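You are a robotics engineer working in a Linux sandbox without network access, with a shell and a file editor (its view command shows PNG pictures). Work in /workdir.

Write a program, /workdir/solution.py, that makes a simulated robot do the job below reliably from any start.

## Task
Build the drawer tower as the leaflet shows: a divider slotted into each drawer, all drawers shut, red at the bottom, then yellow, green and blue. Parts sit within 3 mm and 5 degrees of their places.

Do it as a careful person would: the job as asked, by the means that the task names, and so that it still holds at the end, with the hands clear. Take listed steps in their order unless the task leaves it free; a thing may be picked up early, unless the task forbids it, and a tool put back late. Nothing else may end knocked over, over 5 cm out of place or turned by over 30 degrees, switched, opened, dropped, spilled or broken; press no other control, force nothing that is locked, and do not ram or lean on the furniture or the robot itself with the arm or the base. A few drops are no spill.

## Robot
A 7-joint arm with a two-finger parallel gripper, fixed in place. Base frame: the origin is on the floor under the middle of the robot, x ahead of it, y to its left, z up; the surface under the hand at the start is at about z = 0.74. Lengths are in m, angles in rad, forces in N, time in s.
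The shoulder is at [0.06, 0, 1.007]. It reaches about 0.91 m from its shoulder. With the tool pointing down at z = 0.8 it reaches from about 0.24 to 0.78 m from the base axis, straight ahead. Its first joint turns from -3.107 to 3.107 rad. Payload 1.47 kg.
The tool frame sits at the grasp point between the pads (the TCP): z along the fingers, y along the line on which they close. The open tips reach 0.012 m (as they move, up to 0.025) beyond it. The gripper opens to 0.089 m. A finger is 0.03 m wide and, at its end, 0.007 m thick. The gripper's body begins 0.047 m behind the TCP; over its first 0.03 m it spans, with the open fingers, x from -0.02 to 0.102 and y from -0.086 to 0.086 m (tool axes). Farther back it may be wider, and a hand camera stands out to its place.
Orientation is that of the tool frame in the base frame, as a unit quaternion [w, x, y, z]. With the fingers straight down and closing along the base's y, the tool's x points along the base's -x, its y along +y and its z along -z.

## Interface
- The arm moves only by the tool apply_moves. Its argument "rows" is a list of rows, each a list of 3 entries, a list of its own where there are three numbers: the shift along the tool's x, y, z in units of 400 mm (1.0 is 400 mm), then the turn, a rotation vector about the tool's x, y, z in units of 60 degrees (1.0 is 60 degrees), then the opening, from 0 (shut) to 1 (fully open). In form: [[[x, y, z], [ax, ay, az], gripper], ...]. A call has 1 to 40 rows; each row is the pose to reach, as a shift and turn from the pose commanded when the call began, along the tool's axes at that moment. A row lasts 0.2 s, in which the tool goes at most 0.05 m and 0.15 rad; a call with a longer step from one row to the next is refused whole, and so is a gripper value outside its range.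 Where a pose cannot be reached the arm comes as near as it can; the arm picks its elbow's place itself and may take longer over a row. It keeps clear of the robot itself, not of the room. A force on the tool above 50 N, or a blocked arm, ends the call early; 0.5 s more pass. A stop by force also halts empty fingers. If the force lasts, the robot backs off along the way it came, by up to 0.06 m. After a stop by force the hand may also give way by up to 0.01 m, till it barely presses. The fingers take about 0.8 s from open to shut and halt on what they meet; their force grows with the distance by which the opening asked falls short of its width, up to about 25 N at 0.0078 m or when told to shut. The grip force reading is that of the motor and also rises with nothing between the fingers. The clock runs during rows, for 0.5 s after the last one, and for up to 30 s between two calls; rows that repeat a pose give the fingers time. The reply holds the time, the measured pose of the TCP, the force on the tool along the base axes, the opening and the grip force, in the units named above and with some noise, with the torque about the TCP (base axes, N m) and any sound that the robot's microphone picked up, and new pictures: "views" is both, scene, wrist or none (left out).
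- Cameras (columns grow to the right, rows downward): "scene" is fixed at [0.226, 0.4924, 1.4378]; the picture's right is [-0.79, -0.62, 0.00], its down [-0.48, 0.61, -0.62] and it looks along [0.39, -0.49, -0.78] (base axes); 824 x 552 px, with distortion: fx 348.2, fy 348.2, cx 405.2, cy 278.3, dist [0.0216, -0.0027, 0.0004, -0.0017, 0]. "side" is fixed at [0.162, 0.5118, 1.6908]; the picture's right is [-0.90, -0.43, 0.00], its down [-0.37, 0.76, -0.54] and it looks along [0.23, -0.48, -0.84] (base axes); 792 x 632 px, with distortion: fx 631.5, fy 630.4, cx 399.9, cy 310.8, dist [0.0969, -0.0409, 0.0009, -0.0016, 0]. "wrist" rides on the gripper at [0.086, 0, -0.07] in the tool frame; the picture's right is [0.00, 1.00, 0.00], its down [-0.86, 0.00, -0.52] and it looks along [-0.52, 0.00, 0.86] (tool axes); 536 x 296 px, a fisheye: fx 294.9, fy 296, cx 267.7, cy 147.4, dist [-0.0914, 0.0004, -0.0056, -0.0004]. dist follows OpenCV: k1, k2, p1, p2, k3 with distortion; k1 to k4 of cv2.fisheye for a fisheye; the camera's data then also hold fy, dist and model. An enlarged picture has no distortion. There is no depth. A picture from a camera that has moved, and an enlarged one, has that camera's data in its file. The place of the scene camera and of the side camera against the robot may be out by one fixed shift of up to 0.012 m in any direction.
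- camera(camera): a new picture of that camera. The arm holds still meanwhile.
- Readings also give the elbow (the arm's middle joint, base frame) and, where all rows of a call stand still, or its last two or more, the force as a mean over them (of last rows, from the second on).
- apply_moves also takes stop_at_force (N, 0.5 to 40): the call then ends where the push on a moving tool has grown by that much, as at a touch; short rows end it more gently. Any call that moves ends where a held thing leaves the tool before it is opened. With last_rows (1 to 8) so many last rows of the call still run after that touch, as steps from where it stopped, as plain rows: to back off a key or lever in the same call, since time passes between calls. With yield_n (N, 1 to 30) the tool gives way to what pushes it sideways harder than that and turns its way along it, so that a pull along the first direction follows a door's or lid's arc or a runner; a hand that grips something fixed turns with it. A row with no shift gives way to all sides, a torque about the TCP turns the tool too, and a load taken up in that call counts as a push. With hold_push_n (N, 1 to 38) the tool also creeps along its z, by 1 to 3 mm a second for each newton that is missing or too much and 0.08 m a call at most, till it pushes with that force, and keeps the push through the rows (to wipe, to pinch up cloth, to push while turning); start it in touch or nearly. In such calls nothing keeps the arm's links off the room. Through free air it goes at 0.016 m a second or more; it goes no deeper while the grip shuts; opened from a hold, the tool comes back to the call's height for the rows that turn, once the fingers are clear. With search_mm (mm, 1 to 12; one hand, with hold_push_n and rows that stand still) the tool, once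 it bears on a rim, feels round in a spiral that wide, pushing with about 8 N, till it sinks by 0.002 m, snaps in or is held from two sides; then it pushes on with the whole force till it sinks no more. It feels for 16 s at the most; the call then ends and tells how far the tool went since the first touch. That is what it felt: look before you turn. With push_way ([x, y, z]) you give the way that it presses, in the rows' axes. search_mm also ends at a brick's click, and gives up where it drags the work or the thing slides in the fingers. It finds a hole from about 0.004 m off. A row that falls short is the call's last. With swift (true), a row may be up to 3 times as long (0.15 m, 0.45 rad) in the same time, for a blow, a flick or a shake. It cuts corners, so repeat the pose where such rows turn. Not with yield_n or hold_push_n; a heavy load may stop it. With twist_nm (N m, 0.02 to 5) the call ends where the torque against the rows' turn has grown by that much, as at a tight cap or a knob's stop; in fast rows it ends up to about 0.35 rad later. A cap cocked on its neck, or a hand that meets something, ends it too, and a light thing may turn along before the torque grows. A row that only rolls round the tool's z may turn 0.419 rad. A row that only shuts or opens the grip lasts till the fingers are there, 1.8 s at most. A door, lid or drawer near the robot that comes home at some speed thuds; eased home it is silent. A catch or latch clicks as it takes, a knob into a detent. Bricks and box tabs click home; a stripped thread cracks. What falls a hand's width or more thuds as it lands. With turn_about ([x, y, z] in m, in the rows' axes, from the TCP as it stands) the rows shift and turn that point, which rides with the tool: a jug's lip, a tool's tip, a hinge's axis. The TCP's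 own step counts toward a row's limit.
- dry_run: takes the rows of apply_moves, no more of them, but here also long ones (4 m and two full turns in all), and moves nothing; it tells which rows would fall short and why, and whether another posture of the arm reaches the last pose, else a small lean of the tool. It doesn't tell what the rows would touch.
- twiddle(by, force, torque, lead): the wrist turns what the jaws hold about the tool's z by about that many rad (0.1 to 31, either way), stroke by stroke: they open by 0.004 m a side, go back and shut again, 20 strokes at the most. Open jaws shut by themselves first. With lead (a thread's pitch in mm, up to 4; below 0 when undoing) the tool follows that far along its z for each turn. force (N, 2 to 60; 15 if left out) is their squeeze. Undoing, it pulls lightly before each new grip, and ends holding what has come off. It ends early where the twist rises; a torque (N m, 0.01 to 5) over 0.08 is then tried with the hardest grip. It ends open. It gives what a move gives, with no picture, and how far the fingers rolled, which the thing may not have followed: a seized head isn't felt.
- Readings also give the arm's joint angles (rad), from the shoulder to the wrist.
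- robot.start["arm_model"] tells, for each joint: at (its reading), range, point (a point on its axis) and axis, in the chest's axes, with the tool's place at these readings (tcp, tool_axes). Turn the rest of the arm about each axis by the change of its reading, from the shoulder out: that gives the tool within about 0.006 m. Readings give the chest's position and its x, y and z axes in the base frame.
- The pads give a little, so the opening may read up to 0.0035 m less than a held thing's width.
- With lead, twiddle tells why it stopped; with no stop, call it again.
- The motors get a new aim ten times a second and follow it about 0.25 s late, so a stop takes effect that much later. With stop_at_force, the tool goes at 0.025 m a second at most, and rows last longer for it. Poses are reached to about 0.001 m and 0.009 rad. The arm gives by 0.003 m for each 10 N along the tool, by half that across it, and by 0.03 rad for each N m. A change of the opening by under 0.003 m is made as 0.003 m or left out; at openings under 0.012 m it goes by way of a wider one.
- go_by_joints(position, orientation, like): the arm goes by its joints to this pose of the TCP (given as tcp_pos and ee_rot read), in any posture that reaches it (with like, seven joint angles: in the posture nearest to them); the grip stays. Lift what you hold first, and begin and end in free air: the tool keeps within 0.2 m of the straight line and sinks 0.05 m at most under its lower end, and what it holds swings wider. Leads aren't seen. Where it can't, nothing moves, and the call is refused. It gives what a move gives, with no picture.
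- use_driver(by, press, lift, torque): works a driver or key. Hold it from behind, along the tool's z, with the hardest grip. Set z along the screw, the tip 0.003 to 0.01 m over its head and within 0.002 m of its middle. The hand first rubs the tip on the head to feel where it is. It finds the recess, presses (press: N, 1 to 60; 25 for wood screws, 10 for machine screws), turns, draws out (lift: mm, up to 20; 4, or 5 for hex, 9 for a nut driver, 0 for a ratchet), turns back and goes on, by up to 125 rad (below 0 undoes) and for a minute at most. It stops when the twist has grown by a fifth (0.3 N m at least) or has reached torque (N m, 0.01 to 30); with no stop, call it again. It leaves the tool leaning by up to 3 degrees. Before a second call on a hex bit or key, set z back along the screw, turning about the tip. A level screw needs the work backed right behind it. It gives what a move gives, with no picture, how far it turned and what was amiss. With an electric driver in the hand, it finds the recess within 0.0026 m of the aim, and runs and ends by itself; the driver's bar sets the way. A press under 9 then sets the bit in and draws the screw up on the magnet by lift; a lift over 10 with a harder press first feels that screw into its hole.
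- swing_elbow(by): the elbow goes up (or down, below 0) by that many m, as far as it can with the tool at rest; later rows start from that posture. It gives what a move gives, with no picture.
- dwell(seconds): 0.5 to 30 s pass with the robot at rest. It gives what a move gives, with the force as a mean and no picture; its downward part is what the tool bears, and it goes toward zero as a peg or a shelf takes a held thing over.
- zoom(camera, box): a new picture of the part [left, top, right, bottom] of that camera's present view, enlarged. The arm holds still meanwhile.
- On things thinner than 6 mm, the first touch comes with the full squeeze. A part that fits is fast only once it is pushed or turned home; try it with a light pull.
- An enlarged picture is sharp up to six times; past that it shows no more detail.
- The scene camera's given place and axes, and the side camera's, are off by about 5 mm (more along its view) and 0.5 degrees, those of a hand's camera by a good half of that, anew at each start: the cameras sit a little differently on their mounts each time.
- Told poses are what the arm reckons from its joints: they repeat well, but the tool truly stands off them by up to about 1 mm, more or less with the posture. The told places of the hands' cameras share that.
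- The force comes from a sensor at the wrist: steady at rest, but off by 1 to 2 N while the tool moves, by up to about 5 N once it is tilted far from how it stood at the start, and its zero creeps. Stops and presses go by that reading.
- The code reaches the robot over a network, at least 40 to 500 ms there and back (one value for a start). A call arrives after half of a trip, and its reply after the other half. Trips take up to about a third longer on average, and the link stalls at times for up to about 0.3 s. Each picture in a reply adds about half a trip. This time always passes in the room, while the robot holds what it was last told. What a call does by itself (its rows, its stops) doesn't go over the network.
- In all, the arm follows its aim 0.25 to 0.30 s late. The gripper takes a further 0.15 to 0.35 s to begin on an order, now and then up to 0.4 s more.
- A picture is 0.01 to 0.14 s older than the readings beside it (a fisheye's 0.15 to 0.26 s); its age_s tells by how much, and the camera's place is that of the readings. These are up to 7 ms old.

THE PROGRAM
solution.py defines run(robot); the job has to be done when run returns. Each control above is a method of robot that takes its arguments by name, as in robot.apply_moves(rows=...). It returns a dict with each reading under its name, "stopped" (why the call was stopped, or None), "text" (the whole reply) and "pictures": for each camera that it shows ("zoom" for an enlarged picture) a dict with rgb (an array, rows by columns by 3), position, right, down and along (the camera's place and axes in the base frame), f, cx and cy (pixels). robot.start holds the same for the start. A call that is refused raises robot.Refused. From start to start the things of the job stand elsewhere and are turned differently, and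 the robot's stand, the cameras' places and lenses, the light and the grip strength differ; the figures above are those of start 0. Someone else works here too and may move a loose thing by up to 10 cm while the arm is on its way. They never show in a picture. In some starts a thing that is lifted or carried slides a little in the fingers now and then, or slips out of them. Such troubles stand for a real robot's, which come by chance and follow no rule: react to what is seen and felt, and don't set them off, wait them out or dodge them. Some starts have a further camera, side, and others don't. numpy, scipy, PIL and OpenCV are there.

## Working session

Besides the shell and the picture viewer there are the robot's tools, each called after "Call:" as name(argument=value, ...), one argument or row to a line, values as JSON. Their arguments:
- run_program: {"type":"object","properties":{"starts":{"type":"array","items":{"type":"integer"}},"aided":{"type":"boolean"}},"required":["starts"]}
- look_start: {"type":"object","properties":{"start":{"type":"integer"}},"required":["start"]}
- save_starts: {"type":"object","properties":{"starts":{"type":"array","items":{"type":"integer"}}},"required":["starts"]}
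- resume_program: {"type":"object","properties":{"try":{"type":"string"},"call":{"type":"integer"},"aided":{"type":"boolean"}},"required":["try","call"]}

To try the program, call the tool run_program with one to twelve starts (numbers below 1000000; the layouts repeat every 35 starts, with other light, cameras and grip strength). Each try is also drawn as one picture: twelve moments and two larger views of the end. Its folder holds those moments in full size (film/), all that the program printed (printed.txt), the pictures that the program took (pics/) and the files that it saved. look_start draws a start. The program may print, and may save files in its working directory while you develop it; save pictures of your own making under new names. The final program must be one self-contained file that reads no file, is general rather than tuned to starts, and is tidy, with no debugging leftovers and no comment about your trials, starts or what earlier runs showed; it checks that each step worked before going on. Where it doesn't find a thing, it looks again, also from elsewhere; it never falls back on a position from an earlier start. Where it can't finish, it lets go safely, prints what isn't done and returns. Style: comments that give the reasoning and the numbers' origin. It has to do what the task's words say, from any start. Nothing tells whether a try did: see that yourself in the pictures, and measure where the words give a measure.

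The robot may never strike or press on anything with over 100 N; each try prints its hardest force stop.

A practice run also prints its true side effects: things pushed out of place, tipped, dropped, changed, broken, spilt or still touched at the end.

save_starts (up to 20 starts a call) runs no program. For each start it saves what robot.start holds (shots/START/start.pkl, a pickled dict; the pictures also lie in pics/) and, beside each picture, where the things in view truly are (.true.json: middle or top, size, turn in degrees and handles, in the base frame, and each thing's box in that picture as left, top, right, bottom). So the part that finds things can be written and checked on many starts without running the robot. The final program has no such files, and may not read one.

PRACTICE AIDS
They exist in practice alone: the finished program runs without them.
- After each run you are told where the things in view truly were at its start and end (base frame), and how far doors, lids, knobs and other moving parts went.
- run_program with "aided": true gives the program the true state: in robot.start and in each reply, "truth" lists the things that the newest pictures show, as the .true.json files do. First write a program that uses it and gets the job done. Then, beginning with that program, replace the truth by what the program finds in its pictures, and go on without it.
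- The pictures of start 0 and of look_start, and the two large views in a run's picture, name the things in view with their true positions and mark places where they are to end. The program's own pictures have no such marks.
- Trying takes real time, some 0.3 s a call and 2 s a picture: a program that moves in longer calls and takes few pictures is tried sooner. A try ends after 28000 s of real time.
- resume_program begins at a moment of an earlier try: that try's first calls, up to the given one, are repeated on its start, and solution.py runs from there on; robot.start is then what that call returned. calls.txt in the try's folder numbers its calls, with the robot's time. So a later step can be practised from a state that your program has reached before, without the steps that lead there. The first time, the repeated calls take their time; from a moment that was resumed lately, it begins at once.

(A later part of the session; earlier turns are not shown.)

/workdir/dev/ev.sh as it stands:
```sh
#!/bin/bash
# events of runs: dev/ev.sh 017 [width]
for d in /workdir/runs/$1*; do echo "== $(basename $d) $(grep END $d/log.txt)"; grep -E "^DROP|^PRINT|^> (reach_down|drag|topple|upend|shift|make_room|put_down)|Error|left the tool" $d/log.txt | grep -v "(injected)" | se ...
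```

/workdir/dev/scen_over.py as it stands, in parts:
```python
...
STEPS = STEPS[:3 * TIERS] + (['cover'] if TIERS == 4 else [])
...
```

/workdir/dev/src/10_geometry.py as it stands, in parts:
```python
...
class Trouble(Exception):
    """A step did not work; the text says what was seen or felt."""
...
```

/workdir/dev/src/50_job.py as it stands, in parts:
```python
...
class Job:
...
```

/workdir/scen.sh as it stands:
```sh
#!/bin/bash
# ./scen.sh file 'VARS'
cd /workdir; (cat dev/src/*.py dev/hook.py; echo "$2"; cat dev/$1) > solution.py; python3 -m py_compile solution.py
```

```bash
cd /workdir; dev/ev.sh 027 70 | cut -c1-1200
```

```text
== 027_start1 END 7 clock 574.5 cpu 87

NATURAL t=124;Setback: a move ended early: stopped in row 10: the held thing left th;f 0.48 tilt 0.00 [510. 127. 763.];off 1;Setback: the arm falls short of its aim.;[put_down];The tower is built.;
== 027_start13 END 7 clock 936.1 cpu 154
Setback: the arm falls short of its aim.;[put_down];
NATURAL t=334;Setback: a move ended early: stopped in row 8: the held thing left the;f 0.55 tilt 0.01 [ 508. -495.  757.];off 1;
NATURAL t=545;Setback: a move ended early: stopped in row 5: the held thing left the;f 0.44 tilt 0.00 [ 440. -231.  757.];off 0;f -0.20 tilt 3.13 [ 456. -231.  756.];off 16;f 0.34 tilt 0.00 [ 440. -231.  758.];off 1;f 0.45 tilt 0.00 [ 440. -231.  757.];off 0;f 0.40 tilt 0.01 [ 440. -231.  757.];off 1;f 0.40 tilt 0.00 [ 440. -231.  758.];off 1;f -0.02 tilt 3.12 [ 457. -231.  756.];off 17;The tower is built.;
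== 027_start5 END 7 clock 747.9 cpu 121

NATURAL t=115;Setback: a move ended early: stopped in row 20: the held thing left th;f 0.54 tilt 0.09 [600.  11. 782.];off 1;[topple];[upend];[shift];Setback: something stands where the frame was to be put down.;[put_down];Setback: something stands where the frame was to be put down.;[put_down];Setback: the arm falls short of its aim.;[put_down];Setback: the fingers did not close on the frame.;The tower is built.;
```

```bash
cd /workdir; grep -h "falls short" -B9 runs/027_start1/log.txt runs/027_start13/log.txt | cut -c1-170; grep -n "PRINT found" -A110 runs/027_start5/log.txt | grep -v "go/travel n=1[0-9] z=1\.\|swing\|z=1.[012]" | cut -c1-200 | head -90
```

```text
    fit v[43] measure_load drawer m=0.54 seen=0.42 f=452 d [-0.   0.   0.   0.4 -0.   0.5]
  t=274 go/travel n=34 z=0.9071 err [0.3 0.  3.5 0.8 0.8 2. ] F [-1.5, 1.2, 6.5] w 0.0241 j3 -0.27 j6 2.20 j7 0.54  
  t=275 swing j3 -0.27 -> -0.27 [0.1 0.1 0. ] 
  t=276 go/travel n=3 z=0.9071 err [ 0.5  0.1  3.5 -0.2 -2.2  1. ] F [-1.3, 1.2, 6.5] w 0.0241 j3 -0.27 j6 2.20 j7 0.54  
  t=277 go/travel n=2 z=0.9073 err [ 0.   0.1  0.2  1.   1.  -1. ] F [-0.5, 1.9, -1.1] w 0.0241 j3 -0.27 j6 2.20 j7 0.54  
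  t=278 go/travel n=2 z=0.9071 err [ 0.5  0.   3.5  0.8 -1.2  4. ] F [-1.1, 1.0, 7.7] w 0.0241 j3 -0.27 j6 2.20 j7 0.54  
  t=279 swing j3 -0.27 -> -0.27 [0.1 0.  0. ] 
  t=280 go/travel n=3 z=0.9071 err [ 0.6  0.1  3.5 -0.2 -2.2  1. ] F [-0.9, 1.1, 7.6] w 0.0241 j3 -0.27 j6 2.20 j7 0.54  
  t=282 go/travel n=2 z=0.9073 err [0.2 0.1 0.2 1.  3.  1. ] F [-0.1, 1.9, -1.0] w 0.0241 j3 -0.27 j6 2.20 j7 0.54  
PRINT Setback: the arm falls short of its aim.
--
    fit v[25] measure_load drawer m=0.57 seen=0.42 f=444 d [-0.  -0.   0.   0.1 -0.   1.3]
  t=177 go/travel n=30 z=0.9074 err [ 0.6 -0.1  3.6 -1.8 -1.3  0.9] F [-0.3, 0.9, 6.6] w 0.024 j3 0.04 j6 2.09 j7 -0.77  
  t=178 swing j3 0.04 -> 0.04 [ 0.  -0.1  0. ] 
  t=180 go/travel n=3 z=0.9074 err [ 0.6 -0.3  3.6 -3.  -2.  -0.3] F [0.2, 0.4, 6.3] w 0.024 j3 0.04 j6 2.09 j7 -0.77  
  t=181 go/travel n=2 z=0.9075 err [ 0.1 -0.2  0.1  0.   0.   0. ] F [0.8, -0.2, 0.9] w 0.024 j3 0.08 j6 2.10 j7 -0.77  
  t=182 go/travel n=2 z=0.9073 err [ 0.5 -0.2  3.5 -6.  -5.3 -2.2] F [0.1, -0.2, 7.7] w 0.024 j3 0.08 j6 2.10 j7 -0.76  
  t=183 swing j3 0.08 -> 0.08 [0. 0. 0.] 
  t=184 go/travel n=3 z=0.9073 err [ 0.5 -0.2  3.5 -5.3 -6.6 -1.5] F [0.2, -0.2, 7.5] w 0.024 j3 0.08 j6 2.10 j7 -0.76  
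  t=186 go/travel n=2 z=0.9074 err [ 0.1  0.   0.1 -0.7  1.2 -0.7] F [0.5, 0.0, 0.6] w 0.024 j3 0.07 j6 2.10 j7 -0.76  
PRINT Setback: the arm falls short of its aim.
51:PRINT found w 0.54 m 0.53 n 0.67 s 0.69 c 0.02 k 2.0 tilt 0.09 [600.  11. 782.]
52-PRINT off 1
53-> survey cpu 42
54-  t=147 grip/survey n=2 z=0.9396 err [ 0.  -0.  -0.2 -0.9 -1.8  0.5] F [-0.4, -0.3, 0.4] w 0.0888 j3 0.34 j6 1.09 j7 -2.09  
66-  M [ 0.8  1.5 -5.3 -0.6 -4.2 -2.3] [('leaflet', [921.3, 108.5], -97.3), ('frame', [599.9, 11.0], -101.8), ('yellow drawer', [463.5, -111.1], -86.8), ('frame', [665.2, 178.8], -146.2), ('red drawer
67-> topple frame cpu 53
68-> upend frame cpu 53
69-> shift frame cpu 53
70-> pick frame  ('grip', array([-45.6,   0. ,  42.5]), 0.0) cpu 55
72-  t=206 go/travel n=24 z=0.8512 err [-0.3 -0.4 -0.  -0.6 -1.5  0.6] F [-0.1, -0.4, 0.1] w 0.018 j3 0.27 j6 1.03 j7 0.43  
73-    fit v[32] pick frame m=0.63 seen=0.67 f=598 d [ 0.4  0.2 -0.1 -3.1 -4.2  1.8]
74-    fit v[32] pick frame m=0.55 seen=0.67 f=598 d [-0.4 -0.2 -0.2  2.3  4.5  2.3]
75-  t=207 go/line n=2 z=0.8505 err [-0.1  0.1 -0.4 -2.3  5.2 -1.6] F [-0.3, -0.1, -0.1] w 0.018 j3 0.27 j6 1.05 j7 0.43  
76-  t=211 feel/pick n=14 z=0.7980 err [ 0.2 -0.  -0.7 -2.3  5.2 -1.6] F [-0.1, -0.2, 0.9] w 0.018 j3 0.25 j6 0.92 j7 0.45  
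77-  t=212 grip/pick n=2 z=0.7980 err [ 0.3 -0.  -0.7 -0.5  2.9 -1.4] F [-0.1, -0.1, 0.7] w 0.0029 j3 0.25 j6 0.92 j7 0.45  
78-    fit v[33] measure_load frame m=0.58 seen=0.44 f=408 d [-0.2  0.2  0.3  0.7  0.   3.3]
79-    fit v[33] measure_load frame m=0.58 seen=0.44 f=408 d [ 0.  -0.  -0.   0.1 -0.   0.5]
80-  t=215 go/pick n=9 z=0.8756 err [ 0.3 -0.3  0.2 -0.4  5.  -1.7] F [-0.3, -0.4, -0.4] w 0.0029 j3 0.26 j6 1.11 j7 0.42  
81-    fit v[34] measure_load frame m=0.58 seen=0.44 f=406 d [-0.2 -0.1 -0.2  2.   0.   2.7]
82-    fit v[34] measure_load frame m=0.59 seen=0.44 f=406 d [-0.  -0.   0.   0.   0.   0.3]
83-> park  cpu 55
84-  t=218 go/travel n=8 z=0.8583 err [-0.1 -0.3 -0.3 -0.   2.5 -5.3] F [-0.2, -0.3, -0.1] w 0.0029 j3 0.30 j6 0.91 j7 0.19  
85-    fit v[35] measure_load frame m=0.59 seen=0.44 f=406 d [-0.9  0.5  0.2 -0.9 -0.   2.3]
86-    fit v[35] measure_load frame m=0.59 seen=0.44 f=406 d [-0.   0.   0.   0.1 -0.   0.1]
87-  t=219 go/line n=2 z=0.8583 err [ 0.4  0.4 -0.2 -0.   3.4 -5.7] F [-0.1, -0.3, -0.2] w 0.0029 j3 0.30 j6 0.91 j7 0.19  
88-  t=223 feel/park n=20 z=0.8004 err [-0.1 -0.1 19.9 -2.   3.4 -5.7] F [-0.4, 0.3, 0.6] w 0.0029 j3 0.31 j6 0.78 j7 0.24 stopped in row 17: the force on the tool changed by as much as was asked; the
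89-    fit v[36] measure_load frame m=0.58 seen=0.44 f=406 d [-0.5  0.4  0.4  0.1  0.   3.8]
90-    fit v[36] measure_load frame m=0.58 seen=0.44 f=406 d [ 0.  -0.   0.   0.2 -0.   0.6]
91-PRINT Setback: something stands where the frame was to be put down.
92-> regroup cpu 56
93-  t=225 go/line n=7 z=0.8603 err [-0.2  0.  -0.1 -0.   3.4 -5.7] F [-0.1, -0.1, -0.5] w 0.0029 j3 0.33 j6 0.91 j7 0.20  
94-> put_down cpu 56
95-> park  cpu 56
96-  t=228 go/travel n=10 z=0.8580 err [ 0.4  0.3 -0.  -2.   3.3 -0.1] F [-0.4, -0.2, -0.3] w 0.0029 j3 0.26 j6 0.95 j7 -0.04  
97-    fit v[37] measure_load frame m=0.61 seen=0.44 f=402 d [-0.6 -0.4 -0.3 -0.8  0.   1.7]
98-    fit v[37] measure_load frame m=0.60 seen=0.44 f=402 d [-0.   0.   0.   0.2 -0.   0.2]
99-  t=230 go/line n=2 z=0.8580 err [ 0.   0.3 -0.4 -2.   4.1 -2.2] F [-0.3, -0.2, -0.4] w 0.0029 j3 0.26 j6 0.95 j7 -0.04  
100-  t=233 feel/park n=20 z=0.8162 err [-0.2 -0.5 35.8 -2.   4.1 -2.2] F [-0.1, 0.0, 0.6] w 0.0029 j3 0.24 j6 0.86 j7 -0.02 stopped in row 13: the force on the tool changed by as much as was asked; t
101-    fit v[38] measure_load frame m=0.62 seen=0.44 f=406 d [-0.3  0.3  0.1 -0.8  0.   2.3]
102-    fit v[38] measure_load frame m=0.62 seen=0.44 f=406 d [-0.   0.   0.   0.1 -0.   0.3]
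103-PRINT Setback: something stands where the frame was to be put down.
104-> regroup cpu 56
105-  t=235 go/line n=8 z=0.8766 err [ 0.6 -0.1  0.4 -2.   4.1 -2.2] F [0.0, -0.3, -0.6] w 0.0029 j3 0.26 j6 0.99 j7 -0.04  
106-> put_down cpu 56
107-> park  cpu 57
108-  t=239 go/travel n=15 z=0.8580 err [ 0.2 -0.  -0.3 -0.   4.9 -1.7] F [0.4, -0.4, -0.3] w 0.0029 j3 0.38 j6 0.84 j7 0.45  
109-    fit v[39] measure_load frame m=0.57 seen=0.44 f=405 d [-0.7 -0.2 -0.1  1.3  0.   3.2]
110-    fit v[39] measure_load frame m=0.57 seen=0.44 f=405 d [-0.  -0.   0.   0.3  0.   0.5]
111-  t=241 go/line n=2 z=0.8580 err [-0.2  0.3 -0.4 -0.   3.6 -0.8] F [0.5, -0.5, -0.2] w 0.0029 j3 0.38 j6 0.84 j7 0.45  
112-  t=246 feel/park n=20 z=0.7815 err [ 0.3 -0.2  1.1 -2.  -0.4 -0.8] F [0.0, -0.3, 0.2] w 0.0029 j3 0.33 j6 0.65 j7 0.51 stopped in row 20: the force on the tool changed by as much as was asked; th
113-    fit v[40] measure_load frame m=0.57 seen=0.44 f=406 d [-0.6  0.2  0.1 -0.2  0.   3.2]
114-    fit v[40] measure_load frame m=0.57 seen=0.44 f=406 d [-0.  -0.   0.   0.1  0.   0.4]
115-  t=248 grip/let_go n=2 z=0.7816 err [ 0.1  0.1  0.1 -2.   1.6 -0.8] F [-0.2, -0.4, 0.2] w 0.018 j3 0.33 j6 0.65 j7 0.51  
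116-  t=250 go/line n=6 z=0.8266 err [-0.6  0.   0.1 -2.   1.6 -0.8] F [-0.1, -0.1, 0.4] w 0.018 j3 0.36 j6 0.76 j7 0.47  
117-> survey cpu 57
118-  t=251 grip/survey n=2 z=0.8265 err [-0.3  0.  -0.  -2.   1.6 -0.8] F [-0.1, 0.0, 0.4] w 0.0883 j3 0.36 j6 0.76 j7 0.47  
129-  M [ 0.8  1.5 -5.3 -0.6 -4.2 -2.3] [('leaflet', [921.3, 108.5], -97.3), ('frame', [529.6, 127.7], -90.2), ('yellow drawer', [463.6, -111.1], -86.8), ('frame', [641.3, 352.0], -1.1), ('red drawer'
130-> sight frame   ('grip', array([45.6,  0. , 42.5]), 0.0) cpu 73
132-  t=310 go/travel n=27 z=0.8315 err [-0.4 -0.3  0.   2.   0.4 -3.2] F [-0.5, -0.3, 0.6] w 0.0124 j3 0.26 j6 0.94 j7 -0.28  
133-    fit v[51] sight plate m=0.51 seen=0.55 f=634 d [ 0.4 -0.9  0.   0.   0.   4.5]
134-    fit v[51] sight plate m=0.50 seen=0.55 f=634 d [ 0.4 -0.9 -0.   0.   0.   4.5]
135-    fit v[51] sight plate m=0.50 seen=0.55 f=634 d [-0. -0. -0.  0.  0.  0.]
136-> pick frame  ('grip', array([45.6,  0. , 42.5]), 0.0) cpu 73
137-  t=312 grip/pick n=2 z=0.8316 err [-0.3 -0.2  0.1  2.   0.4 -3.2] F [-0.6, -0.3, 0.5] w 0.0184 j3 0.26 j6 0.94 j7 -0.28  
138-  t=314 go/travel n=10 z=0.8343 err [-0.1 -0.5 -0.5 -2.  -2.   5.3] F [0.3, 0.0, 0.3] w 0.0184 j3 0.32 j6 0.74 j7 0.25  
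139-    fit v[52] pick frame m=0.55 seen=0.66 f=597 d [ 0.1 -0.1 -0.2  0.   0.   0.8]
140-    fit v[52] pick frame m=0.50 seen=0.66 f=597 d [-0.   0.1 -0.2  0.   0.   0.6]
141-  t=316 go/line n=2 z=0.8343 err [-0.  -0.5 -0.4 -2.  -2.   4.5] F [0.3, 0.0, 0.3] w 0.0184 j3 0.32 j6 0.74 j7 0.25  
142-  t=319 feel/pick n=14 z=0.7822 err [ 0.1  0.5 -0.1 -2.  -2.   4.5] F [0.3, 0.0, 0.4] w 0.0184 j3 0.29 j6 0.61 j7 0.30  
143-  t=321 grip/pick n=2 z=0.7822 err [ 0.1  0.5 -0.1 -2.  -2.   4.5] F [0.2, -0.1, 0.5] w 0.0029 j3 0.29 j6 0.61 j7 0.30  
144-    fit v[53] measure_load frame m=0.56 seen=0.45 f=411 d [-0.5 -0.   0.4 -0.7  0.  -0.9]
145-    fit v[53] measure_load frame m=0.55 seen=0.45 f=411 d [-0.  -0.  -0.  -0.2 -0.  -0.2]
146-  t=324 go/pick n=9 z=0.8596 err [-0.1  0.8  0.3 -4.  -2.   4.5] F [-0.4, -0.1, -0.6] w 0.0029 j3 0.32 j6 0.81 j7 0.23  
147-    fit v[54] measure_load frame m=0.54 seen=0.45 f=411 d [-0.5  0.2 -0.   0.9 -0.   0.5]
148-    fit v[54] measure_load frame m=0.54 seen=0.45 f=411 d [-0. -0. -0. -0.  0.  0.]
149-> build_in frame  cpu 74
150-  t=327 go/travel n=12 z=0.8309 err [ 0.1 -0.3 -0.1  0.1 -2.2 -2.9] F [0.1, -0.4, -0.5] w 0.0029 j3 0.27 j6 0.94 j7 -0.28  
151-    fit v[55] measure_load frame m=0.52 seen=0.45 f=411 d [-0.9 -0.  -0.1  0.1 -0.  -0. ]
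152-    fit v[55] measure_load frame m=0.52 seen=0.45 f=411 d [-0. -0. -0. -0. -0.  0.]
153-    fit v[55] build_in plate m=0.46 seen=0.34 f=411 d [-0.2 -0.3  0.   0.   0.   1.6]
154-  t=328 go/line n=2 z=0.8308 err [-0.2  0.2 -0.4  0.1 -2.3 -3.4] F [0.1, -0.3, -0.5] w 0.0029 j3 0.27 j6 0.94 j7 -0.28  
155-  t=330 feel/lower n=6 z=0.8081 err [-0.2 -0.1 -0.1  0.1 -2.3 -3.4] F [0.1, -0.1, 0.0] w 0.0029 j3 0.26 j6 0.89 j7 -0.28  
156-    fit v[56] measure_load frame m=0.51 seen=0.45 f=411 d [-0.7  0.2  0.1 -0.4  0.  -0.3]
157-    fit v[56] measure_load frame m=0.51 seen=0.45 f=411 d [-0.  -0.  -0.  -0.   0.  -0.2]
158-  t=332 go/line n=2 z=0.8052 err [ 0.2 -0.1  0.2 -0.  -1.9 -3.7] F [0.7, -0.5, -0.2] w 0.0029 j3 0.26 j6 0.88 j7 -0.28  
159-  t=333 go/settle n=4 z=0.8049 err [ 0.2 -0.  -0.1 -2.  -2.3 -3.7] F [0.0, -0.1, 0.2] w 0.0029 j3 0.26 j6 0.88 j7 -0.28  
160-  t=334 go/settle n=4 z=0.8055 err [ 0.2  0.2  0.5 -2.  -2.3 -3.7] F [0.0, -0.1, 0.0] w 0.0029 j3 0.26 j6 0.88 j7 -0.28  
161-  t=336 go/settle n=4 z=0.8047 err [ 0.2  0.4 -0.3 -2.  -2.3 -1.7] F [0.1, -0.1, -0.3] w 0.0029 j3 0.25 j6 0.88 j7 -0.27  
```

```bash
cd /workdir; grep "^  M" runs/027_start5/log.txt | cut -c1-520; grep -n "did not close" -B10 runs/027_start5/log.txt | cut -c1-180;  grep -n "falls short" -B9 runs/027_start5/log.txt | cut -c1-180; grep -n "^ *[0-9]* .*17[0-9]\.[0-9] " runs/027_start13/calls.txt | head; ls runs/027_start13/film
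```

```text
  M [ 0.8  1.5 -5.3 -0.6 -4.2 -2.3] [('leaflet', [921.3, 108.5], -97.3), ('frame', [492.7, 26.1], -163.9), ('yellow drawer', [463.7, -111.4], -86.7), ('frame', [641.3, 351.8], -1.2), ('red drawer', [817.4, -259.2], -135.4), ('block', [492.8, -368.7], 76.6), ('plate', [649.5, 18.2], 110.4)]
  M [ 0.8  1.5 -5.3 -0.6 -4.2 -2.3] [('leaflet', [921.3, 108.5], -97.3), ('frame', [599.9, 11.0], -101.8), ('yellow drawer', [463.5, -111.1], -86.8), ('frame', [665.2, 178.8], -146.2), ('red drawer', [817.5, -259.1], -135.2), ('block', [492.6, -368.7], 76.7), ('plate', [680.1, -435.2], 58.0)]
  M [ 0.8  1.5 -5.3 -0.6 -4.2 -2.3] [('leaflet', [921.3, 108.5], -97.3), ('frame', [529.6, 127.7], -90.2), ('yellow drawer', [463.6, -111.1], -86.8), ('frame', [641.3, 352.0], -1.1), ('red drawer', [817.6, -259.2], -135.2), ('block', [492.7, -368.6], 76.8), ('plate', [649.1, 18.4], 110.3)]
  M [ 0.8  1.5 -5.3 -0.6 -4.2 -2.3] [('leaflet', [921.3, 108.5], -97.3), ('plate', [648.4, 17.7], -69.4), ('frame', [648.9, 17.9], -69.5), ('yellow drawer', [463.6, -111.1], -86.8), ('frame', [641.4, 352.0], -1.1), ('red drawer', [818.6, -258.7], -135.0), ('block', [492.6, -368.6], 76.8)]
  M [ 0.8  1.5 -5.3 -0.6 -4.2 -2.3] [('leaflet', [921.3, 108.5], -97.3), ('plate', [648.4, 17.7], -69.4), ('frame', [649.3, 18.3], -69.4), ('red drawer', [638.0, 13.8], -69.4), ('divider', [649.9, 18.2], -69.4), ('yellow drawer', [463.6, -111.1], -86.7), ('frame', [490.0, 304.3], 45.1), ('block', [492.4, -368.5], 76.9)]
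298-> pick frame  ('grip', array([-45.6,   0. ,  42.5]), 0.0) cpu 99
299-  t=543 grip/pick n=2 z=0.8720 err [-0.5 -0.   0.   2.3 -1.6  3.3] F [0.1, -0.1, 0.8] w 0.018 j3 -0.16 j6 0.97 j7 -0.32  
300-  t=547 go/travel n=15 z=0.8352 err [-0.9  0.5  0.4  2.8 -0.   2.1] F [0.0, 0.0, 0.9] w 0.018 j3 0.13 j6 1.03 j7 -0.92  
301-    fit v[92] pick frame m=0.58 seen=0.65 f=600 d [ 0.1 -0.8 -0.   0.   0.   1.9]
302-    fit v[92] pick frame m=0.50 seen=0.65 f=600 d [-0.   0.8 -0.   0.   0.   1.7]
303-  t=548 go/line n=2 z=0.8355 err [-0.6  0.5  0.7  2.8 -0.   0.2] F [-0.1, 0.0, 0.8] w 0.018 j3 0.13 j6 1.03 j7 -0.92  
304-  t=552 feel/pick n=14 z=0.7832 err [-0.1  0.4  0.8  2.8 -0.   0.2] F [0.2, 0.0, 0.9] w 0.018 j3 0.12 j6 0.93 j7 -0.91  
305-  t=553 grip/pick n=2 z=0.7830 err [-0.2  0.3  0.6  1.4  1.4  0.2] F [0.0, 0.0, 0.9] w 0.0 j3 0.12 j6 0.93 j7 -0.91  
306-  t=555 grip/let_go n=2 z=0.7830 err [-0.2  0.3  0.6  1.4  1.4  0.2] F [0.1, 0.1, 0.8] w 0.018 j3 0.12 j6 0.93 j7 -0.91  
307-  t=556 go/line n=6 z=0.8281 err [-0.1 -0.   0.7  1.4  1.4  0.2] F [0.1, 0.0, 0.9] w 0.018 j3 0.13 j6 1.01 j7 -0.92  
308:PRINT Setback: the fingers did not close on the frame.
186-    fit v[62] measure_load drawer m=0.60 seen=0.42 f=561 d [-0.  -0.   0.  -0.1  0.   0.4]
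187-  t=372 go/travel n=35 z=0.9140 err [ 0.6  0.7  3.9  2.1 -1.   0.5] F [-1.0, 0.0, 6.5] w 0.024 j3 0.13 j6 1.34 j7 0.86  
188-  t=373 swing j3 0.13 -> 0.13 [0.1 0.  0. ] 
189-  t=374 go/travel n=3 z=0.9140 err [ 0.8  0.7  3.9  1.5 -3.2 -1.1] F [-0.4, 0.0, 6.3] w 0.024 j3 0.13 j6 1.34 j7 0.86  
190-  t=375 go/travel n=2 z=0.9141 err [ 0.1  0.2  0.1 -2.8  1.6 -1.2] F [-0.1, 0.1, 0.9] w 0.024 j3 0.13 j6 1.33 j7 0.86  
191-  t=376 go/travel n=2 z=0.9139 err [ 0.7  0.3  3.8  1.5 -3.2 -1.1] F [-0.3, 0.4, 6.9] w 0.024 j3 0.13 j6 1.34 j7 0.86  
192-  t=377 swing j3 0.13 -> 0.13 [0. 0. 0.] 
193-  t=378 go/travel n=3 z=0.9139 err [ 0.7  0.2  3.8  2.1 -4.2 -0.3] F [-0.2, 0.2, 6.9] w 0.024 j3 0.13 j6 1.34 j7 0.86  
194-  t=379 go/travel n=2 z=0.9141 err [ 0.2 -0.2  0.2 -0.6  1.  -0.8] F [-0.2, -0.2, 1.1] w 0.024 j3 0.13 j6 1.34 j7 0.86  
195:PRINT Setback: the arm falls short of its aim.
70:70 177.4 s apply_moves
71:71 178.5 s swing_elbow
72:72 179.8 s apply_moves
00_0s.png
01_29s.png
02_102s.png
03_134s.png
04_168s.png
05_213s.png
06_307s.png
07_387s.png
08_483s.png
09_601s.png
10_837s.png
11_936s.png
```

```bash
cd /workdir/dev; for f in scen_over.py scen_inj.py scen_tumble.py; do python3 - $f <<'EOF'
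import sys
p=sys.argv[1]; s=open(p).read()
s=s.replace("STEPS = STEPS[:3 * TIERS] + (['cover'] if TIERS == 4 else [])\n","""_fe = Job.fetch
def _fetch(self, goal):
    if TIERS < 4 and len(self.tower) >= 3 * TIERS: self.setbacks = 99; raise Trouble('end of scenario')
    return _fe(self, goal)
Job.fetch = _fetch
""")
open(p,'w').write(s)
EOF
done; cd ..; ./scen.sh scen_over.py "SEED=0; SHAPES=['drawer','frame']; TIERS=3"
```

```text
(no output)
```

Call:
run_program(
  starts=[1,13],
  aided=true,
)

```text
start 1: the program ran to its end; ended at 2436 s after 963 calls; force stops 0; side effects: none; picture: runs/028_start1/film.png
truly, at the start (base frame, m): weighted foot plate middle [0.451, 0.024, 0.749], turned -36.0 degrees; tier frame middle [0.349, 0.185, 0.763], turned -78.0 degrees; red stacking drawer middle [0.544, -0.239, 0.757], turned -89.0 degrees; black divider middle [0.36, -0.384, 0.758], turned -81.0 degrees; tier frame middle [0.528, 0.17, 0.763], turned -95.0 degrees; yellow stacking drawer middle [0.356, -0.124, 0.757], turned -93.0 degrees; black divider middle [0.396, -0.379, 0.758], turned -81.0 degrees; tier frame middle [0.363, 0.361, 0.763], turned 42.0 degrees; green stacking drawer middle [0.549, -0.126, 0.757], turned -90.0 degrees; black divider middle [0.431, -0.373, 0.758], turned -81.0 degrees; tier frame middle [0.546, 0.357, 0.763], turned -7.0 degrees; blue stacking drawer middle [0.36, -0.244, 0.757], turned -91.0 degrees; black divider middle [0.467, -0.367, 0.758], turned -81.0 degrees; tower top cover middle [0.708, -0.265, 0.754], turned -177.0 degrees; drawer tower leaflet middle [0.766, 0.139, 0.873], turned -90.0 degrees; divider block middle [0.414, -0.376, 0.746], turned -81.0 degrees
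truly, at the end (base frame, m): weighted foot plate middle [0.451, 0.024, 0.749], turned -36.0 degrees; tier frame middle [0.451, 0.024, 0.815], turned 144.0 degrees; red stacking drawer middle [0.459, 0.034, 0.772], turned 144.0 degrees; black divider middle [0.361, -0.385, 0.758], turned -81.0 degrees; tier frame middle [0.451, 0.024, 0.775], turned 144.0 degrees; yellow stacking drawer middle [0.459, 0.035, 0.812], turned 144.0 degrees; black divider middle [0.397, -0.379, 0.758], turned -81.0 degrees; tier frame middle [0.363, 0.361, 0.763], turned 42.0 degrees; green stacking drawer middle [0.458, 0.035, 0.852], turned 144.0 degrees; black divider middle [0.451, 0.024, 0.812], turned -36.0 degrees; tier frame middle [0.45, 0.024, 0.855], turned 144.0 degrees; blue stacking drawer middle [0.36, -0.244, 0.757], turned -91.0 degrees; black divider middle [0.451, 0.024, 0.772], turned -36.0 degrees; tower top cover middle [0.708, -0.265, 0.754], turned -177.0 degrees

start 13: the program ran to its end; ended at 967 s after 412 calls; force stops 0; side effects: none; picture: runs/028_start13/film.png
truly, at the start (base frame, m): weighted foot plate middle [0.451, -0.077, 0.749], turned -52.0 degrees; tier frame middle [0.524, 0.065, 0.763], turned -91.0 degrees; red stacking drawer middle [0.623, -0.341, 0.757], turned -90.0 degrees; black divider middle [0.438, -0.514, 0.758], turned -75.0 degrees; tier frame middle [0.655, 0.023, 0.763], turned 0.0 degrees; yellow stacking drawer middle [0.455, -0.229, 0.757], turned -89.0 degrees; black divider middle [0.473, -0.505, 0.758], turned -75.0 degrees; tier frame middle [0.445, 0.251, 0.763], turned -154.0 degrees; green stacking drawer middle [0.624, -0.161, 0.757], turned -82.0 degrees; black divider middle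 [0.508, -0.495, 0.758], turned -75.0 degrees; tier frame middle [0.695, 0.167, 0.763], turned 99.0 degrees; blue stacking drawer middle [0.46, -0.346, 0.757], turned -92.0 degrees; black divider middle [0.543, -0.486, 0.758], turned -75.0 degrees; tower top cover middle [0.759, -0.516, 0.754], turned -43.0 degrees; divider block middle [0.49, -0.5, 0.746], turned -75.0 degrees
truly, at the end (base frame, m): weighted foot plate middle [0.451, -0.077, 0.749], turned -52.0 degrees; tier frame middle [0.451, -0.077, 0.775], turned 128.0 degrees; red stacking drawer middle [0.462, -0.069, 0.772], turned 128.0 degrees; black divider middle [0.438, -0.514, 0.758], turned -75.0 degrees; tier frame middle [0.451, -0.077, 0.815], turned 128.0 degrees; yellow stacking drawer middle [0.462, -0.07, 0.812], turned 128.0 degrees; black divider middle [0.473, -0.505, 0.758], turned -75.0 degrees; tier frame middle [0.444, 0.251, 0.763], turned -154.0 degrees; green stacking drawer middle [0.461, -0.069, 0.852], turned 128.0 degrees; black divider middle [0.452, -0.077, 0.772], turned -52.0 degrees; tier frame middle [0.451, -0.077, 0.855], turned 128.0 degrees; blue stacking drawer middle [0.46, -0.346, 0.757], turned -92.0 degrees; black divider middle [0.451, -0.078, 0.812], turned -52.0 degrees; tower top cover middle [0.759, -0.516, 0.754], turned -43.0 degrees
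truly, parts that move: door lever turns from 0 (shut) to 40 (open) degrees: -0 at the start, -0 to -0 on the way, -0 at the end
```

```bash
cd /workdir; dev/ev.sh 028 70 | cut -c1-900
```

```text
== 028_start1 END 9 clock 2436.3 cpu 362

DROP red drawer over;[topple];f 0.36 tilt 3.13 [591. 186. 756.];off 1;f 0.30 tilt 3.12 [591. 186. 756.];off 1;f 0.34 tilt 3.12 [591. 186. 756.];off 1;f 0.21 tilt 3.12 [591. 186. 756.];off 1;f 0.33 tilt 3.13 [591. 186. 755.];off 2;f 0.32 tilt 3.12 [592. 186. 756.];off 1;f 0.34 tilt 3.13 [591. 186. 755.];off 2;f 0.35 tilt 3.13 [591. 187. 756.];off 1;f 0.34 tilt 3.13 [591. 186. 756.];off 1;[topple];[upend];[reach_down];
NATURAL t=473;Setback: a move ended early: stopped in row 15: the held thing left th;f 0.36 tilt 3.13 [605. 134. 756.];off 2;f 0.26 tilt 3.12 [605. 134. 756.];off 1;f 0.42 tilt 3.13 [605. 134. 756.];off 1;f 0.27 tilt 3.13 [605. 131. 755.];off 4;f 0.40 tilt 3.12 [605. 134. 756.];off 1;f 0.30 tilt 3.14 [605. 135. 757.];off 1;f 0.36 tilt 3.12 [605. 134. 756.];off 1;f 0.20 tilt 1.98 [562.  89. 799.];off 76;f 0.42 tilt 3.13 [605. 135. 756.];off 1;[topple];[upend];[reach_down];f 0.39 tilt 3.13 [581.  22. 756.];off 1;f -0.32 tilt 2.65 [604.  51. 785.];off 46;f 0.30 tilt 3.13 [582.  23. 756.];off 1;f 0.42 tilt 3.13 [581.  22. 756.];off 1;f 0.37 tilt 3.13 [581.  23. 756.];off 1;f 0.42 tilt 3.12 [581.  23. 756.];off 1;f -0.23 tilt 1.62 [593.  70. 811.];off 73;[topple];[upend];[reach_down];f 0.37 tilt 1.57 [591. -37. 806.];off 1;f -0.36 tilt 1.86 [504.  72. 832.];off 141;f 0.29 tilt 1.55 [592. -35.
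NATURAL t=1652;Setback: a move ended early: stopped in row 9: the held thing left the;f 0.43 tilt 0.00 [593.  39. 757.];off 1;f 0.19 tilt 0.02 [594.  40. 757.];off 1;f 0.45 tilt 0.00 [593.  39. 757.];off 1;f 0.33 tilt 0.01 [593.  39. 757.];off 1;f 0.45 tilt 0.00 [593.  39. 757.];off 1;
NATURAL t=2156;Setback: a move ended early: stopped in row 9: the held thing left the;f 0.49 tilt 0.00 [ 555. -126.  757.];off 1;
DROP green drawer over;[topple];f 0.46 tilt 0.00 [384. 146. 757.];off 0;[shift];Setback: end of scenario.;Not built in: divider, frame, blue drawer, divider, cover.;
== 028_start13 END 9 clock 967.3 cpu 130

DROP red drawer over;[topple];f 0.43 tilt 0.00 [562. 233. 757.];off 1;f 0.48 tilt 0.00 [562. 233. 758.];off 1;
DROP yellow drawer over;[topple];f 0.34 tilt 0.33 [642. -46. 781.];off 0;f 0.45 tilt 0.34 [642. -46. 781.];off 0;[topple];[upend];[shift];Setback: something stands where the yellow drawer was to be put down.;[put_down];
DROP green drawer over;[topple];f 0.43 tilt 0.01 [661.  68. 758.];off 2;f 0.49 tilt 0.00 [661.  67. 757.];off 2;Setback: end of scenario.;Not built in: divider, frame, blue drawer, divider, cover.;
```

```bash
cd /workdir; dev/ev.sh 028_start1 70 | sed -n 4p | cut -c800-2500; grep -n "^> reach_down" -A16 runs/028_start1/log.txt | grep -v "swing\|look_round" | cut -c1-175 | sed -n 14,60p; grep -n "^DROP" -B6 -A9 runs/028_start13/log.txt | head -18 | cut -c1-175
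```

```text
lt 1.57 [591. -37. 806.];off 1;f -0.36 tilt 1.86 [504.  72. 832.];off 141;f 0.29 tilt 1.55 [592. -35. 809.];off 2;f 0.38 tilt 1.57 [591. -37. 806.];off 1;f 0.06 tilt 1.56 [590. -36. 807.];off 1;f 0.12 tilt 1.58 [590. -38. 809.];off 3;[topple];f 0.39 tilt 0.01 [592.  41. 757.];off 1;f 0.41 tilt 0.00 [592.  41. 757.];off 1;f 0.42 tilt 0.00 [592.  41. 757.];off 1;f 0.42 tilt 0.00 [592.  41. 757.];off 1;f -0.43 tilt 1.49 [ 420. -111.  807.];off 235;f -0.41 tilt 1.53 [ 618. -117.  805.];off 168;f 0.18 tilt 1.61 [605.   4. 816.];off 72;f 0.47 tilt 0.00 [592.  41. 757.];off 1;
162-> search red drawer cpu 95
163-  t=479 grip/search n=2 z=0.9788 err [-0.2 -0.5  0.1 -4.2  1.3 -2.9] F [1.0, -0.3, -0.2] w 0.0888 j3 0.38 j6 1.22 j7 -1.24  
164-  t=488 go/travel n=36 z=0.9300 err [ 0.3 -0.1  0.   4.4  0.7  0.7] F [1.0, -0.5, -0.5] w 0.0888 j3 -0.03 j6 1.06 j7 2.15  
--
237:> reach_down red drawer   ('grip', array([  0. , -27.8,   8.4]), 0.0) cpu 157
238-  t=792 grip/reach_down n=2 z=1.0597 err [-0.5  0.1 -0.2  2.7 -3.9  1. ] F [0.7, -0.3, 0.1] w 0.0821 j3 -0.04 j6 1.16 j7 0.76  
239-  t=801 go/travel n=35 z=0.8066 err [-0.3 -0.1 -0.  -4.3  1.1 -3.3] F [1.1, 0.5, -0.4] w 0.0821 j3 -0.17 j6 0.82 j7 -2.09  
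240-    fit v[109] reach_down drawer m=0.68 seen=0.29 f=520 d [-0.  -0.8  0.  -0.   0.   0.7]
241-  t=802 go/line n=2 z=0.8067 err [ 0.7 -0.4  0.1 -4.3  1.1 -2.6] F [1.2, 0.4, -0.5] w 0.0821 j3 -0.17 j6 0.83 j7 -2.09  
242-  t=805 feel/reach_down n=12 z=0.7678 err [ 0.7  0.2 -0.3 -4.3  1.1 -2.6] F [1.3, 0.3, -0.3] w 0.0821 j3 -0.12 j6 0.75 j7 -2.13  
243-  t=807 grip/reach_down n=2 z=0.7683 err [ 0.8  0.1  0.2 -4.3  1.1 -2.6] F [1.1, 0.6, -0.3] w 0.0703 j3 -0.12 j6 0.75 j7 -2.13  
244-  t=810 go/line n=9 z=0.8451 err [-0.3  0.2  0.  -4.3  1.1 -2.6] F [0.9, 0.2, -0.9] w 0.0703 j3 -0.15 j6 0.84 j7 -1.97  
245-  t=816 go/travel n=25 z=0.8542 err [ 0.4 -0.1 -0.1 -2.  -0.6  0.3] F [-1.3, -0.8, -1.1] w 0.0703 j3 -0.55 j6 1.33 j7 -0.92  
246-> set_down cpu 158
247-  t=819 feel/set_down n=8 z=0.8249 err [ 0.2 -0.4  2.6 -2.7 -2.4  2.9] F [-1.1, -1.0, 0.4] w 0.0703 j3 -0.53 j6 1.29 j7 -0.89 stopped in row 8: the force on the tool chang
248-  t=820 grip/let_go n=2 z=0.8249 err [-0.1  0.   0.  -2.7 -2.4  2.9] F [-1.1, -0.8, -0.2] w 0.0825 j3 -0.53 j6 1.29 j7 -0.89  
249-  t=822 go/line n=6 z=0.8696 err [-0.5  0.2 -0.3 -2.7 -2.4  2.9] F [-1.2, -0.9, -1.0] w 0.0825 j3 -0.54 j6 1.36 j7 -0.93  
250-> search red drawer cpu 158
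251-  t=823 grip/search n=2 z=0.8696 err [-0.2  0.1 -0.2 -2.7 -2.4  2.9] F [-1.1, -1.0, -0.8] w 0.0884 j3 -0.54 j6 1.36 j7 -0.93  
252-  t=833 go/travel n=40 z=0.9297 err [-0.2  0.2 -0.3 -1.7 -1.  -4.7] F [0.8, -0.4, -0.4] w 0.0884 j3 -1.26 j6 1.15 j7 1.79  
--
316:> reach_down red drawer   ('grip', array([  0., -90.,   3.]), 0.0) cpu 208
317-  t=1082 grip/reach_down n=2 z=1.0596 err [-0.6  0.3 -0.3  3.3 -0.4 -2.1] F [0.7, -0.3, 0.6] w 0.0377 j3 -0.20 j6 1.19 j7 0.85  
318-  t=1091 go/travel n=33 z=0.8126 err [-0.5  0.  -0.3 -0.6  2.5 -4.1] F [0.9, 0.6, -0.1] w 0.0377 j3 -2.13 j6 0.77 j7 -1.75  
320-    fit v[148] reach_down drawer m=0.56 seen=0.27 f=811 d [-0.7 -1.1  0.   0.   0.   2.2]
321-  t=1093 go/line n=2 z=0.8130 err [ 0.5 -0.8  0.1 -2.8 -1.8 -1.7] F [1.4, 0.5, -0.3] w 0.0377 j3 -2.60 j6 0.84 j7 -2.08  
323-  t=1098 feel/reach_down n=13 z=0.7718 err [ 0.3  0.1 -0.2 -2.8 -1.8 -1.7] F [0.9, 0.7, -0.3] w 0.0377 j3 -2.62 j6 0.72 j7 -2.10  
324-  t=1100 grip/reach_down n=2 z=0.7718 err [ 0.2  0.  -0.2 -2.8 -1.8 -1.7] F [1.2, 1.1, 0.1] w 0.0241 j3 -2.62 j6 0.72 j7 -2.10  
325-  t=1102 go/line n=9 z=0.8486 err [-0.4  0.2 -0.4 -2.8 -1.8 -1.7] F [1.4, 0.8, -0.8] w 0.0241 j3 -2.57 j6 0.89 j7 -2.03  
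327-  t=1110 go/travel n=27 z=0.9149 err [-0.  -0.5 -0.1 -2.8  1.1 -0.4] F [-1.1, -0.6, -0.5] w 0.0241 j3 -2.28 j6 1.75 j7 -0.72  
329-> set_down cpu 209
330-  t=1114 feel/set_down n=8 z=0.8864 err [ 0.3 -0.2  3.3 -2.1  0.5 -1.6] F [-0.9, -1.0, 0.5] w 0.0241 j3 -2.33 j6 1.71 j7 -0.68 stopped in row 8: the force on the tool chan
331-  t=1115 grip/let_go n=2 z=0.8864 err [ 0.   0.1  0.  -2.1  0.5 -1.6] F [-1.3, -0.9, 0.0] w 0.0381 j3 -2.33 j6 1.71 j7 -0.68  
332-  t=1117 go/line n=6 z=0.9316 err [-0.6 -0.   0.2 -2.1  0.5 -1.6] F [-1.1, -0.4, -0.1] w 0.0381 j3 -2.24 j6 1.77 j7 -0.74  
75-  t=177 go/travel n=38 z=0.9037 err [-0.  -0.  -0.1  1.2 -3.3  1. ] F [0.4, 0.6, -1.9] w 0.024 j3 0.56 j6 1.40 j7 0.59  
76-  t=178 swing j3 0.56 -> 0.46 [-0.1  0.   0.1] 
77-> set_down cpu 37
78-  t=180 feel/set_down n=8 z=0.8738 err [ 0.4 -0.4  1.8  2.2 -2.3  2. ] F [0.6, 0.7, -1.3] w 0.024 j3 0.44 j6 1.43 j7 0.53 stopped in row 8: the force on the tool changed by
79-  t=182 grip/let_go n=2 z=0.8738 err [ 0.   0.   0.   2.2 -4.3 -0. ] F [0.1, 0.3, -1.7] w 0.0376 j3 0.44 j6 1.43 j7 0.53  
80-  t=184 go/line n=6 z=0.9191 err [-0.5  0.3  0.3  2.2 -2.3  2. ] F [0.0, 0.2, -2.0] w 0.0376 j3 0.47 j6 1.47 j7 0.60  
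81:DROP red drawer over
82-> topple red drawer cpu 37
83-  t=186 grip/topple n=2 z=0.9190 err [-0.3  0.2  0.1  1.2 -3.3  1. ] F [0.2, 0.2, -1.7] w 0.0 j3 0.47 j6 1.47 j7 0.60  
84-  t=190 go/travel n=19 z=0.9223 err [ 0.1  0.3 -0.4 -0.  -0.  -2.8] F [-0.2, -0.2, 0.1] w 0.0 j3 0.40 j6 1.03 j7 2.10  
85-  t=193 feel/topple n=10 z=0.8827 err [-0.4  0.2  0.  -0.   2.8 -2.8] F [-0.4, -0.3, -0.1] w 0.0 j3 0.39 j6 0.93 j7 2.12  
86-  t=197 feel/topple n=23 z=0.8848 err [ 0.3 33.3  2.1 -0.  -0.  -2.8] F [-0.3, -0.1, 2.8] w 0.0 j3 0.35 j6 0.91 j7 1.99 stopped in row 16: the force on the tool changed by 
87-  t=200 go/line n=8 z=0.9426 err [-0.5  0.4 -2.2  2.8 -0.  -2.8] F [-0.4, -0.4, 0.1] w 0.0 j3 0.36 j6 1.06 j7 1.96  
88-> search red drawer cpu 37
89-  t=202 grip/search n=2 z=0.9428 err [-0.2  0.3 -1.3  2.8 -0.  -2.8] F [-0.6, -0.5, 0.0] w 0.0887 j3 0.36 j6 1.06 j7 1.96  
90-  t=204 go/travel n=8 z=0.9280 err [-0.9  0.3 -2.   0.5  2.8  4.1] F [-0.3, -0.1, 0.4] w 0.0887 j3 0.28 j6 1.00 j7 2.17  
--
230-    fit v[61] measure_load drawer m=0.60 seen=0.42 f=442 d [-0.   0.   0.   0.3 -0.   1. ]
```

```bash
cd /workdir; grep -n "something stands" -B24 -A14 runs/028_start13/log.txt | grep -v "swing" | cut -c1-175; grep "^  M" runs/028_start13/log.txt | sed -n 3p | cut -c1-700
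```

```text
259-> topple yellow drawer cpu 73
260-> upend yellow drawer cpu 73
261-> shift yellow drawer cpu 73
262-> pick yellow drawer  ('grip', array([ -0. , -78.7,  32.2]), 0.0) cpu 74
263-  t=536 grip/pick n=2 z=0.9295 err [ 0.1  0.1 -0.4 -2.  -3.5 -1.5] F [0.3, -0.4, 0.0] w 0.0384 j3 0.56 j6 1.11 j7 -2.00  
264-  t=539 go/travel n=10 z=0.8731 err [-0.4 -0.3 -0.3 -2.3 -4.4  4.3] F [0.4, -0.6, 0.1] w 0.0384 j3 0.33 j6 1.15 j7 -1.56  
265-    fit v[70] pick drawer m=0.72 seen=0.47 f=742 d [ 0.4  0.2  0.7  2.4  1.  -0. ]
266-    fit v[70] pick drawer m=0.50 seen=0.39 f=742 d [-0.4  0.5  0.7 -3.3 -0.9  0.3]
267-  t=540 go/line n=2 z=0.8743 err [ 0.5  0.1  0.5 -0.6 -1.9 -0.2] F [0.4, -0.5, 0.5] w 0.0384 j3 0.33 j6 1.16 j7 -1.56  
268-  t=544 feel/pick n=16 z=0.8154 err [-0.5 -0.4 -0.2 -0.6 -1.9 -0.2] F [0.5, -0.5, 0.4] w 0.0384 j3 0.29 j6 1.03 j7 -1.53  
269-  t=546 grip/pick n=2 z=0.8154 err [-0.5 -0.2 -0.2 -0.6 -1.9 -0.2] F [0.4, -0.7, 0.1] w 0.024 j3 0.29 j6 1.03 j7 -1.53  
270-    fit v[71] measure_load drawer m=0.63 seen=0.42 f=444 d [ 0.8 -0.1 -0.2  3.   0.  -1.9]
271-    fit v[71] measure_load drawer m=0.63 seen=0.43 f=444 d [ 0.   0.  -0.   0.1 -0.  -0.1]
272-  t=549 go/pick n=10 z=0.8887 err [ 0.4  0.4  0.4 -3.4 -2.3 -0.1] F [0.5, -0.4, -0.2] w 0.024 j3 0.33 j6 1.20 j7 -1.57  
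273-    fit v[72] measure_load drawer m=0.64 seen=0.42 f=445 d [ 0.5 -0.1 -0.   0.9 -0.  -2.4]
274-    fit v[72] measure_load drawer m=0.64 seen=0.42 f=445 d [ 0.  -0.  -0.  -0.4 -0.  -0.3]
275-> park  cpu 74
276-  t=552 go/travel n=11 z=0.8497 err [-0.9 -0.   0.3 -2.2 -0.7 -0.7] F [0.6, -0.3, -0.7] w 0.024 j3 0.47 j6 1.08 j7 -2.03  
277-    fit v[73] measure_load drawer m=0.60 seen=0.42 f=445 d [ 0.3  0.2  0.3 -0.9 -0.  -3.5]
278-    fit v[73] measure_load drawer m=0.60 seen=0.42 f=445 d [ 0.  -0.  -0.  -0.5 -0.  -0.4]
279-  t=554 go/line n=2 z=0.8494 err [-0.4  0.2  0.3 -3.  -1.2 -1.8] F [0.4, -0.3, -0.7] w 0.024 j3 0.47 j6 1.08 j7 -2.03  
280-  t=558 feel/park n=20 z=0.8055 err [ 0.4 -0.2 34.4 -3.  -1.2 -3.5] F [0.3, 0.0, 0.7] w 0.024 j3 0.45 j6 1.00 j7 -2.02 stopped in row 13: the force on the tool changed by 
281-    fit v[74] measure_load drawer m=0.61 seen=0.42 f=443 d [ 0.5 -0.1  0.  -2.  -0.  -2.5]
282-    fit v[74] measure_load drawer m=0.61 seen=0.42 f=443 d [ 0.  -0.  -0.  -0.4  0.  -0.3]
283:PRINT Setback: something stands where the yellow drawer was to be put down.
284-> regroup cpu 75
285-  t=560 go/line n=7 z=0.8659 err [-0.5  0.4  0.4 -3.  -1.2 -1.8] F [0.3, -0.3, -0.4] w 0.024 j3 0.47 j6 1.12 j7 -2.04  
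286-> put_down cpu 75
287-> park  cpu 75
288-  t=565 go/travel n=17 z=0.8485 err [-0.4 -0.1 -0.4 -0.  -2.  -0.8] F [0.6, -0.8, -0.3] w 0.024 j3 0.42 j6 0.77 j7 -0.94  
289-    fit v[75] measure_load drawer m=0.66 seen=0.42 f=443 d [  1.   -1.   -6.1 -79.9  -0.1   0.5]
290-    fit v[75] measure_load drawer m=0.66 seen=0.42 f=443 d [-0.  -0.  -0.  -1.8 -0.   0.2]
291-  t=566 go/line n=3 z=0.8490 err [-0.   0.2  0.4  2.7  0.8  3.3] F [0.2, -0.2, -0.5] w 0.024 j3 0.43 j6 0.71 j7 -1.06  
292-  t=571 feel/park n=20 z=0.7718 err [ 0.6 -0.   1.2  3.8 -1.   4.3] F [1.2, -0.1, 2.2] w 0.024 j3 0.37 j6 0.50 j7 -0.99  
293-    fit v[76] measure_load drawer m=0.63 seen=0.42 f=486 d [ 1.2  0.   0.1  0.  -0.  -1.1]
294-    fit v[76] measure_load drawer m=0.63 seen=0.42 f=486 d [ 0.  -0.  -0.  -0.   0.   0.1]
295-  t=573 grip/let_go n=2 z=0.7704 err [-0.2 -0.  -0.2  2.8  0.9  1.6] F [0.0, -0.4, -0.1] w 0.0376 j3 0.37 j6 0.49 j7 -0.99  
296-  t=575 go/line n=6 z=0.8150 err [ 0.2 -0.  -0.6  2.8  0.9  1.6] F [0.3, -0.5, -0.1] w 0.0376 j3 0.41 j6 0.61 j7 -1.03  
297-> survey cpu 75
```

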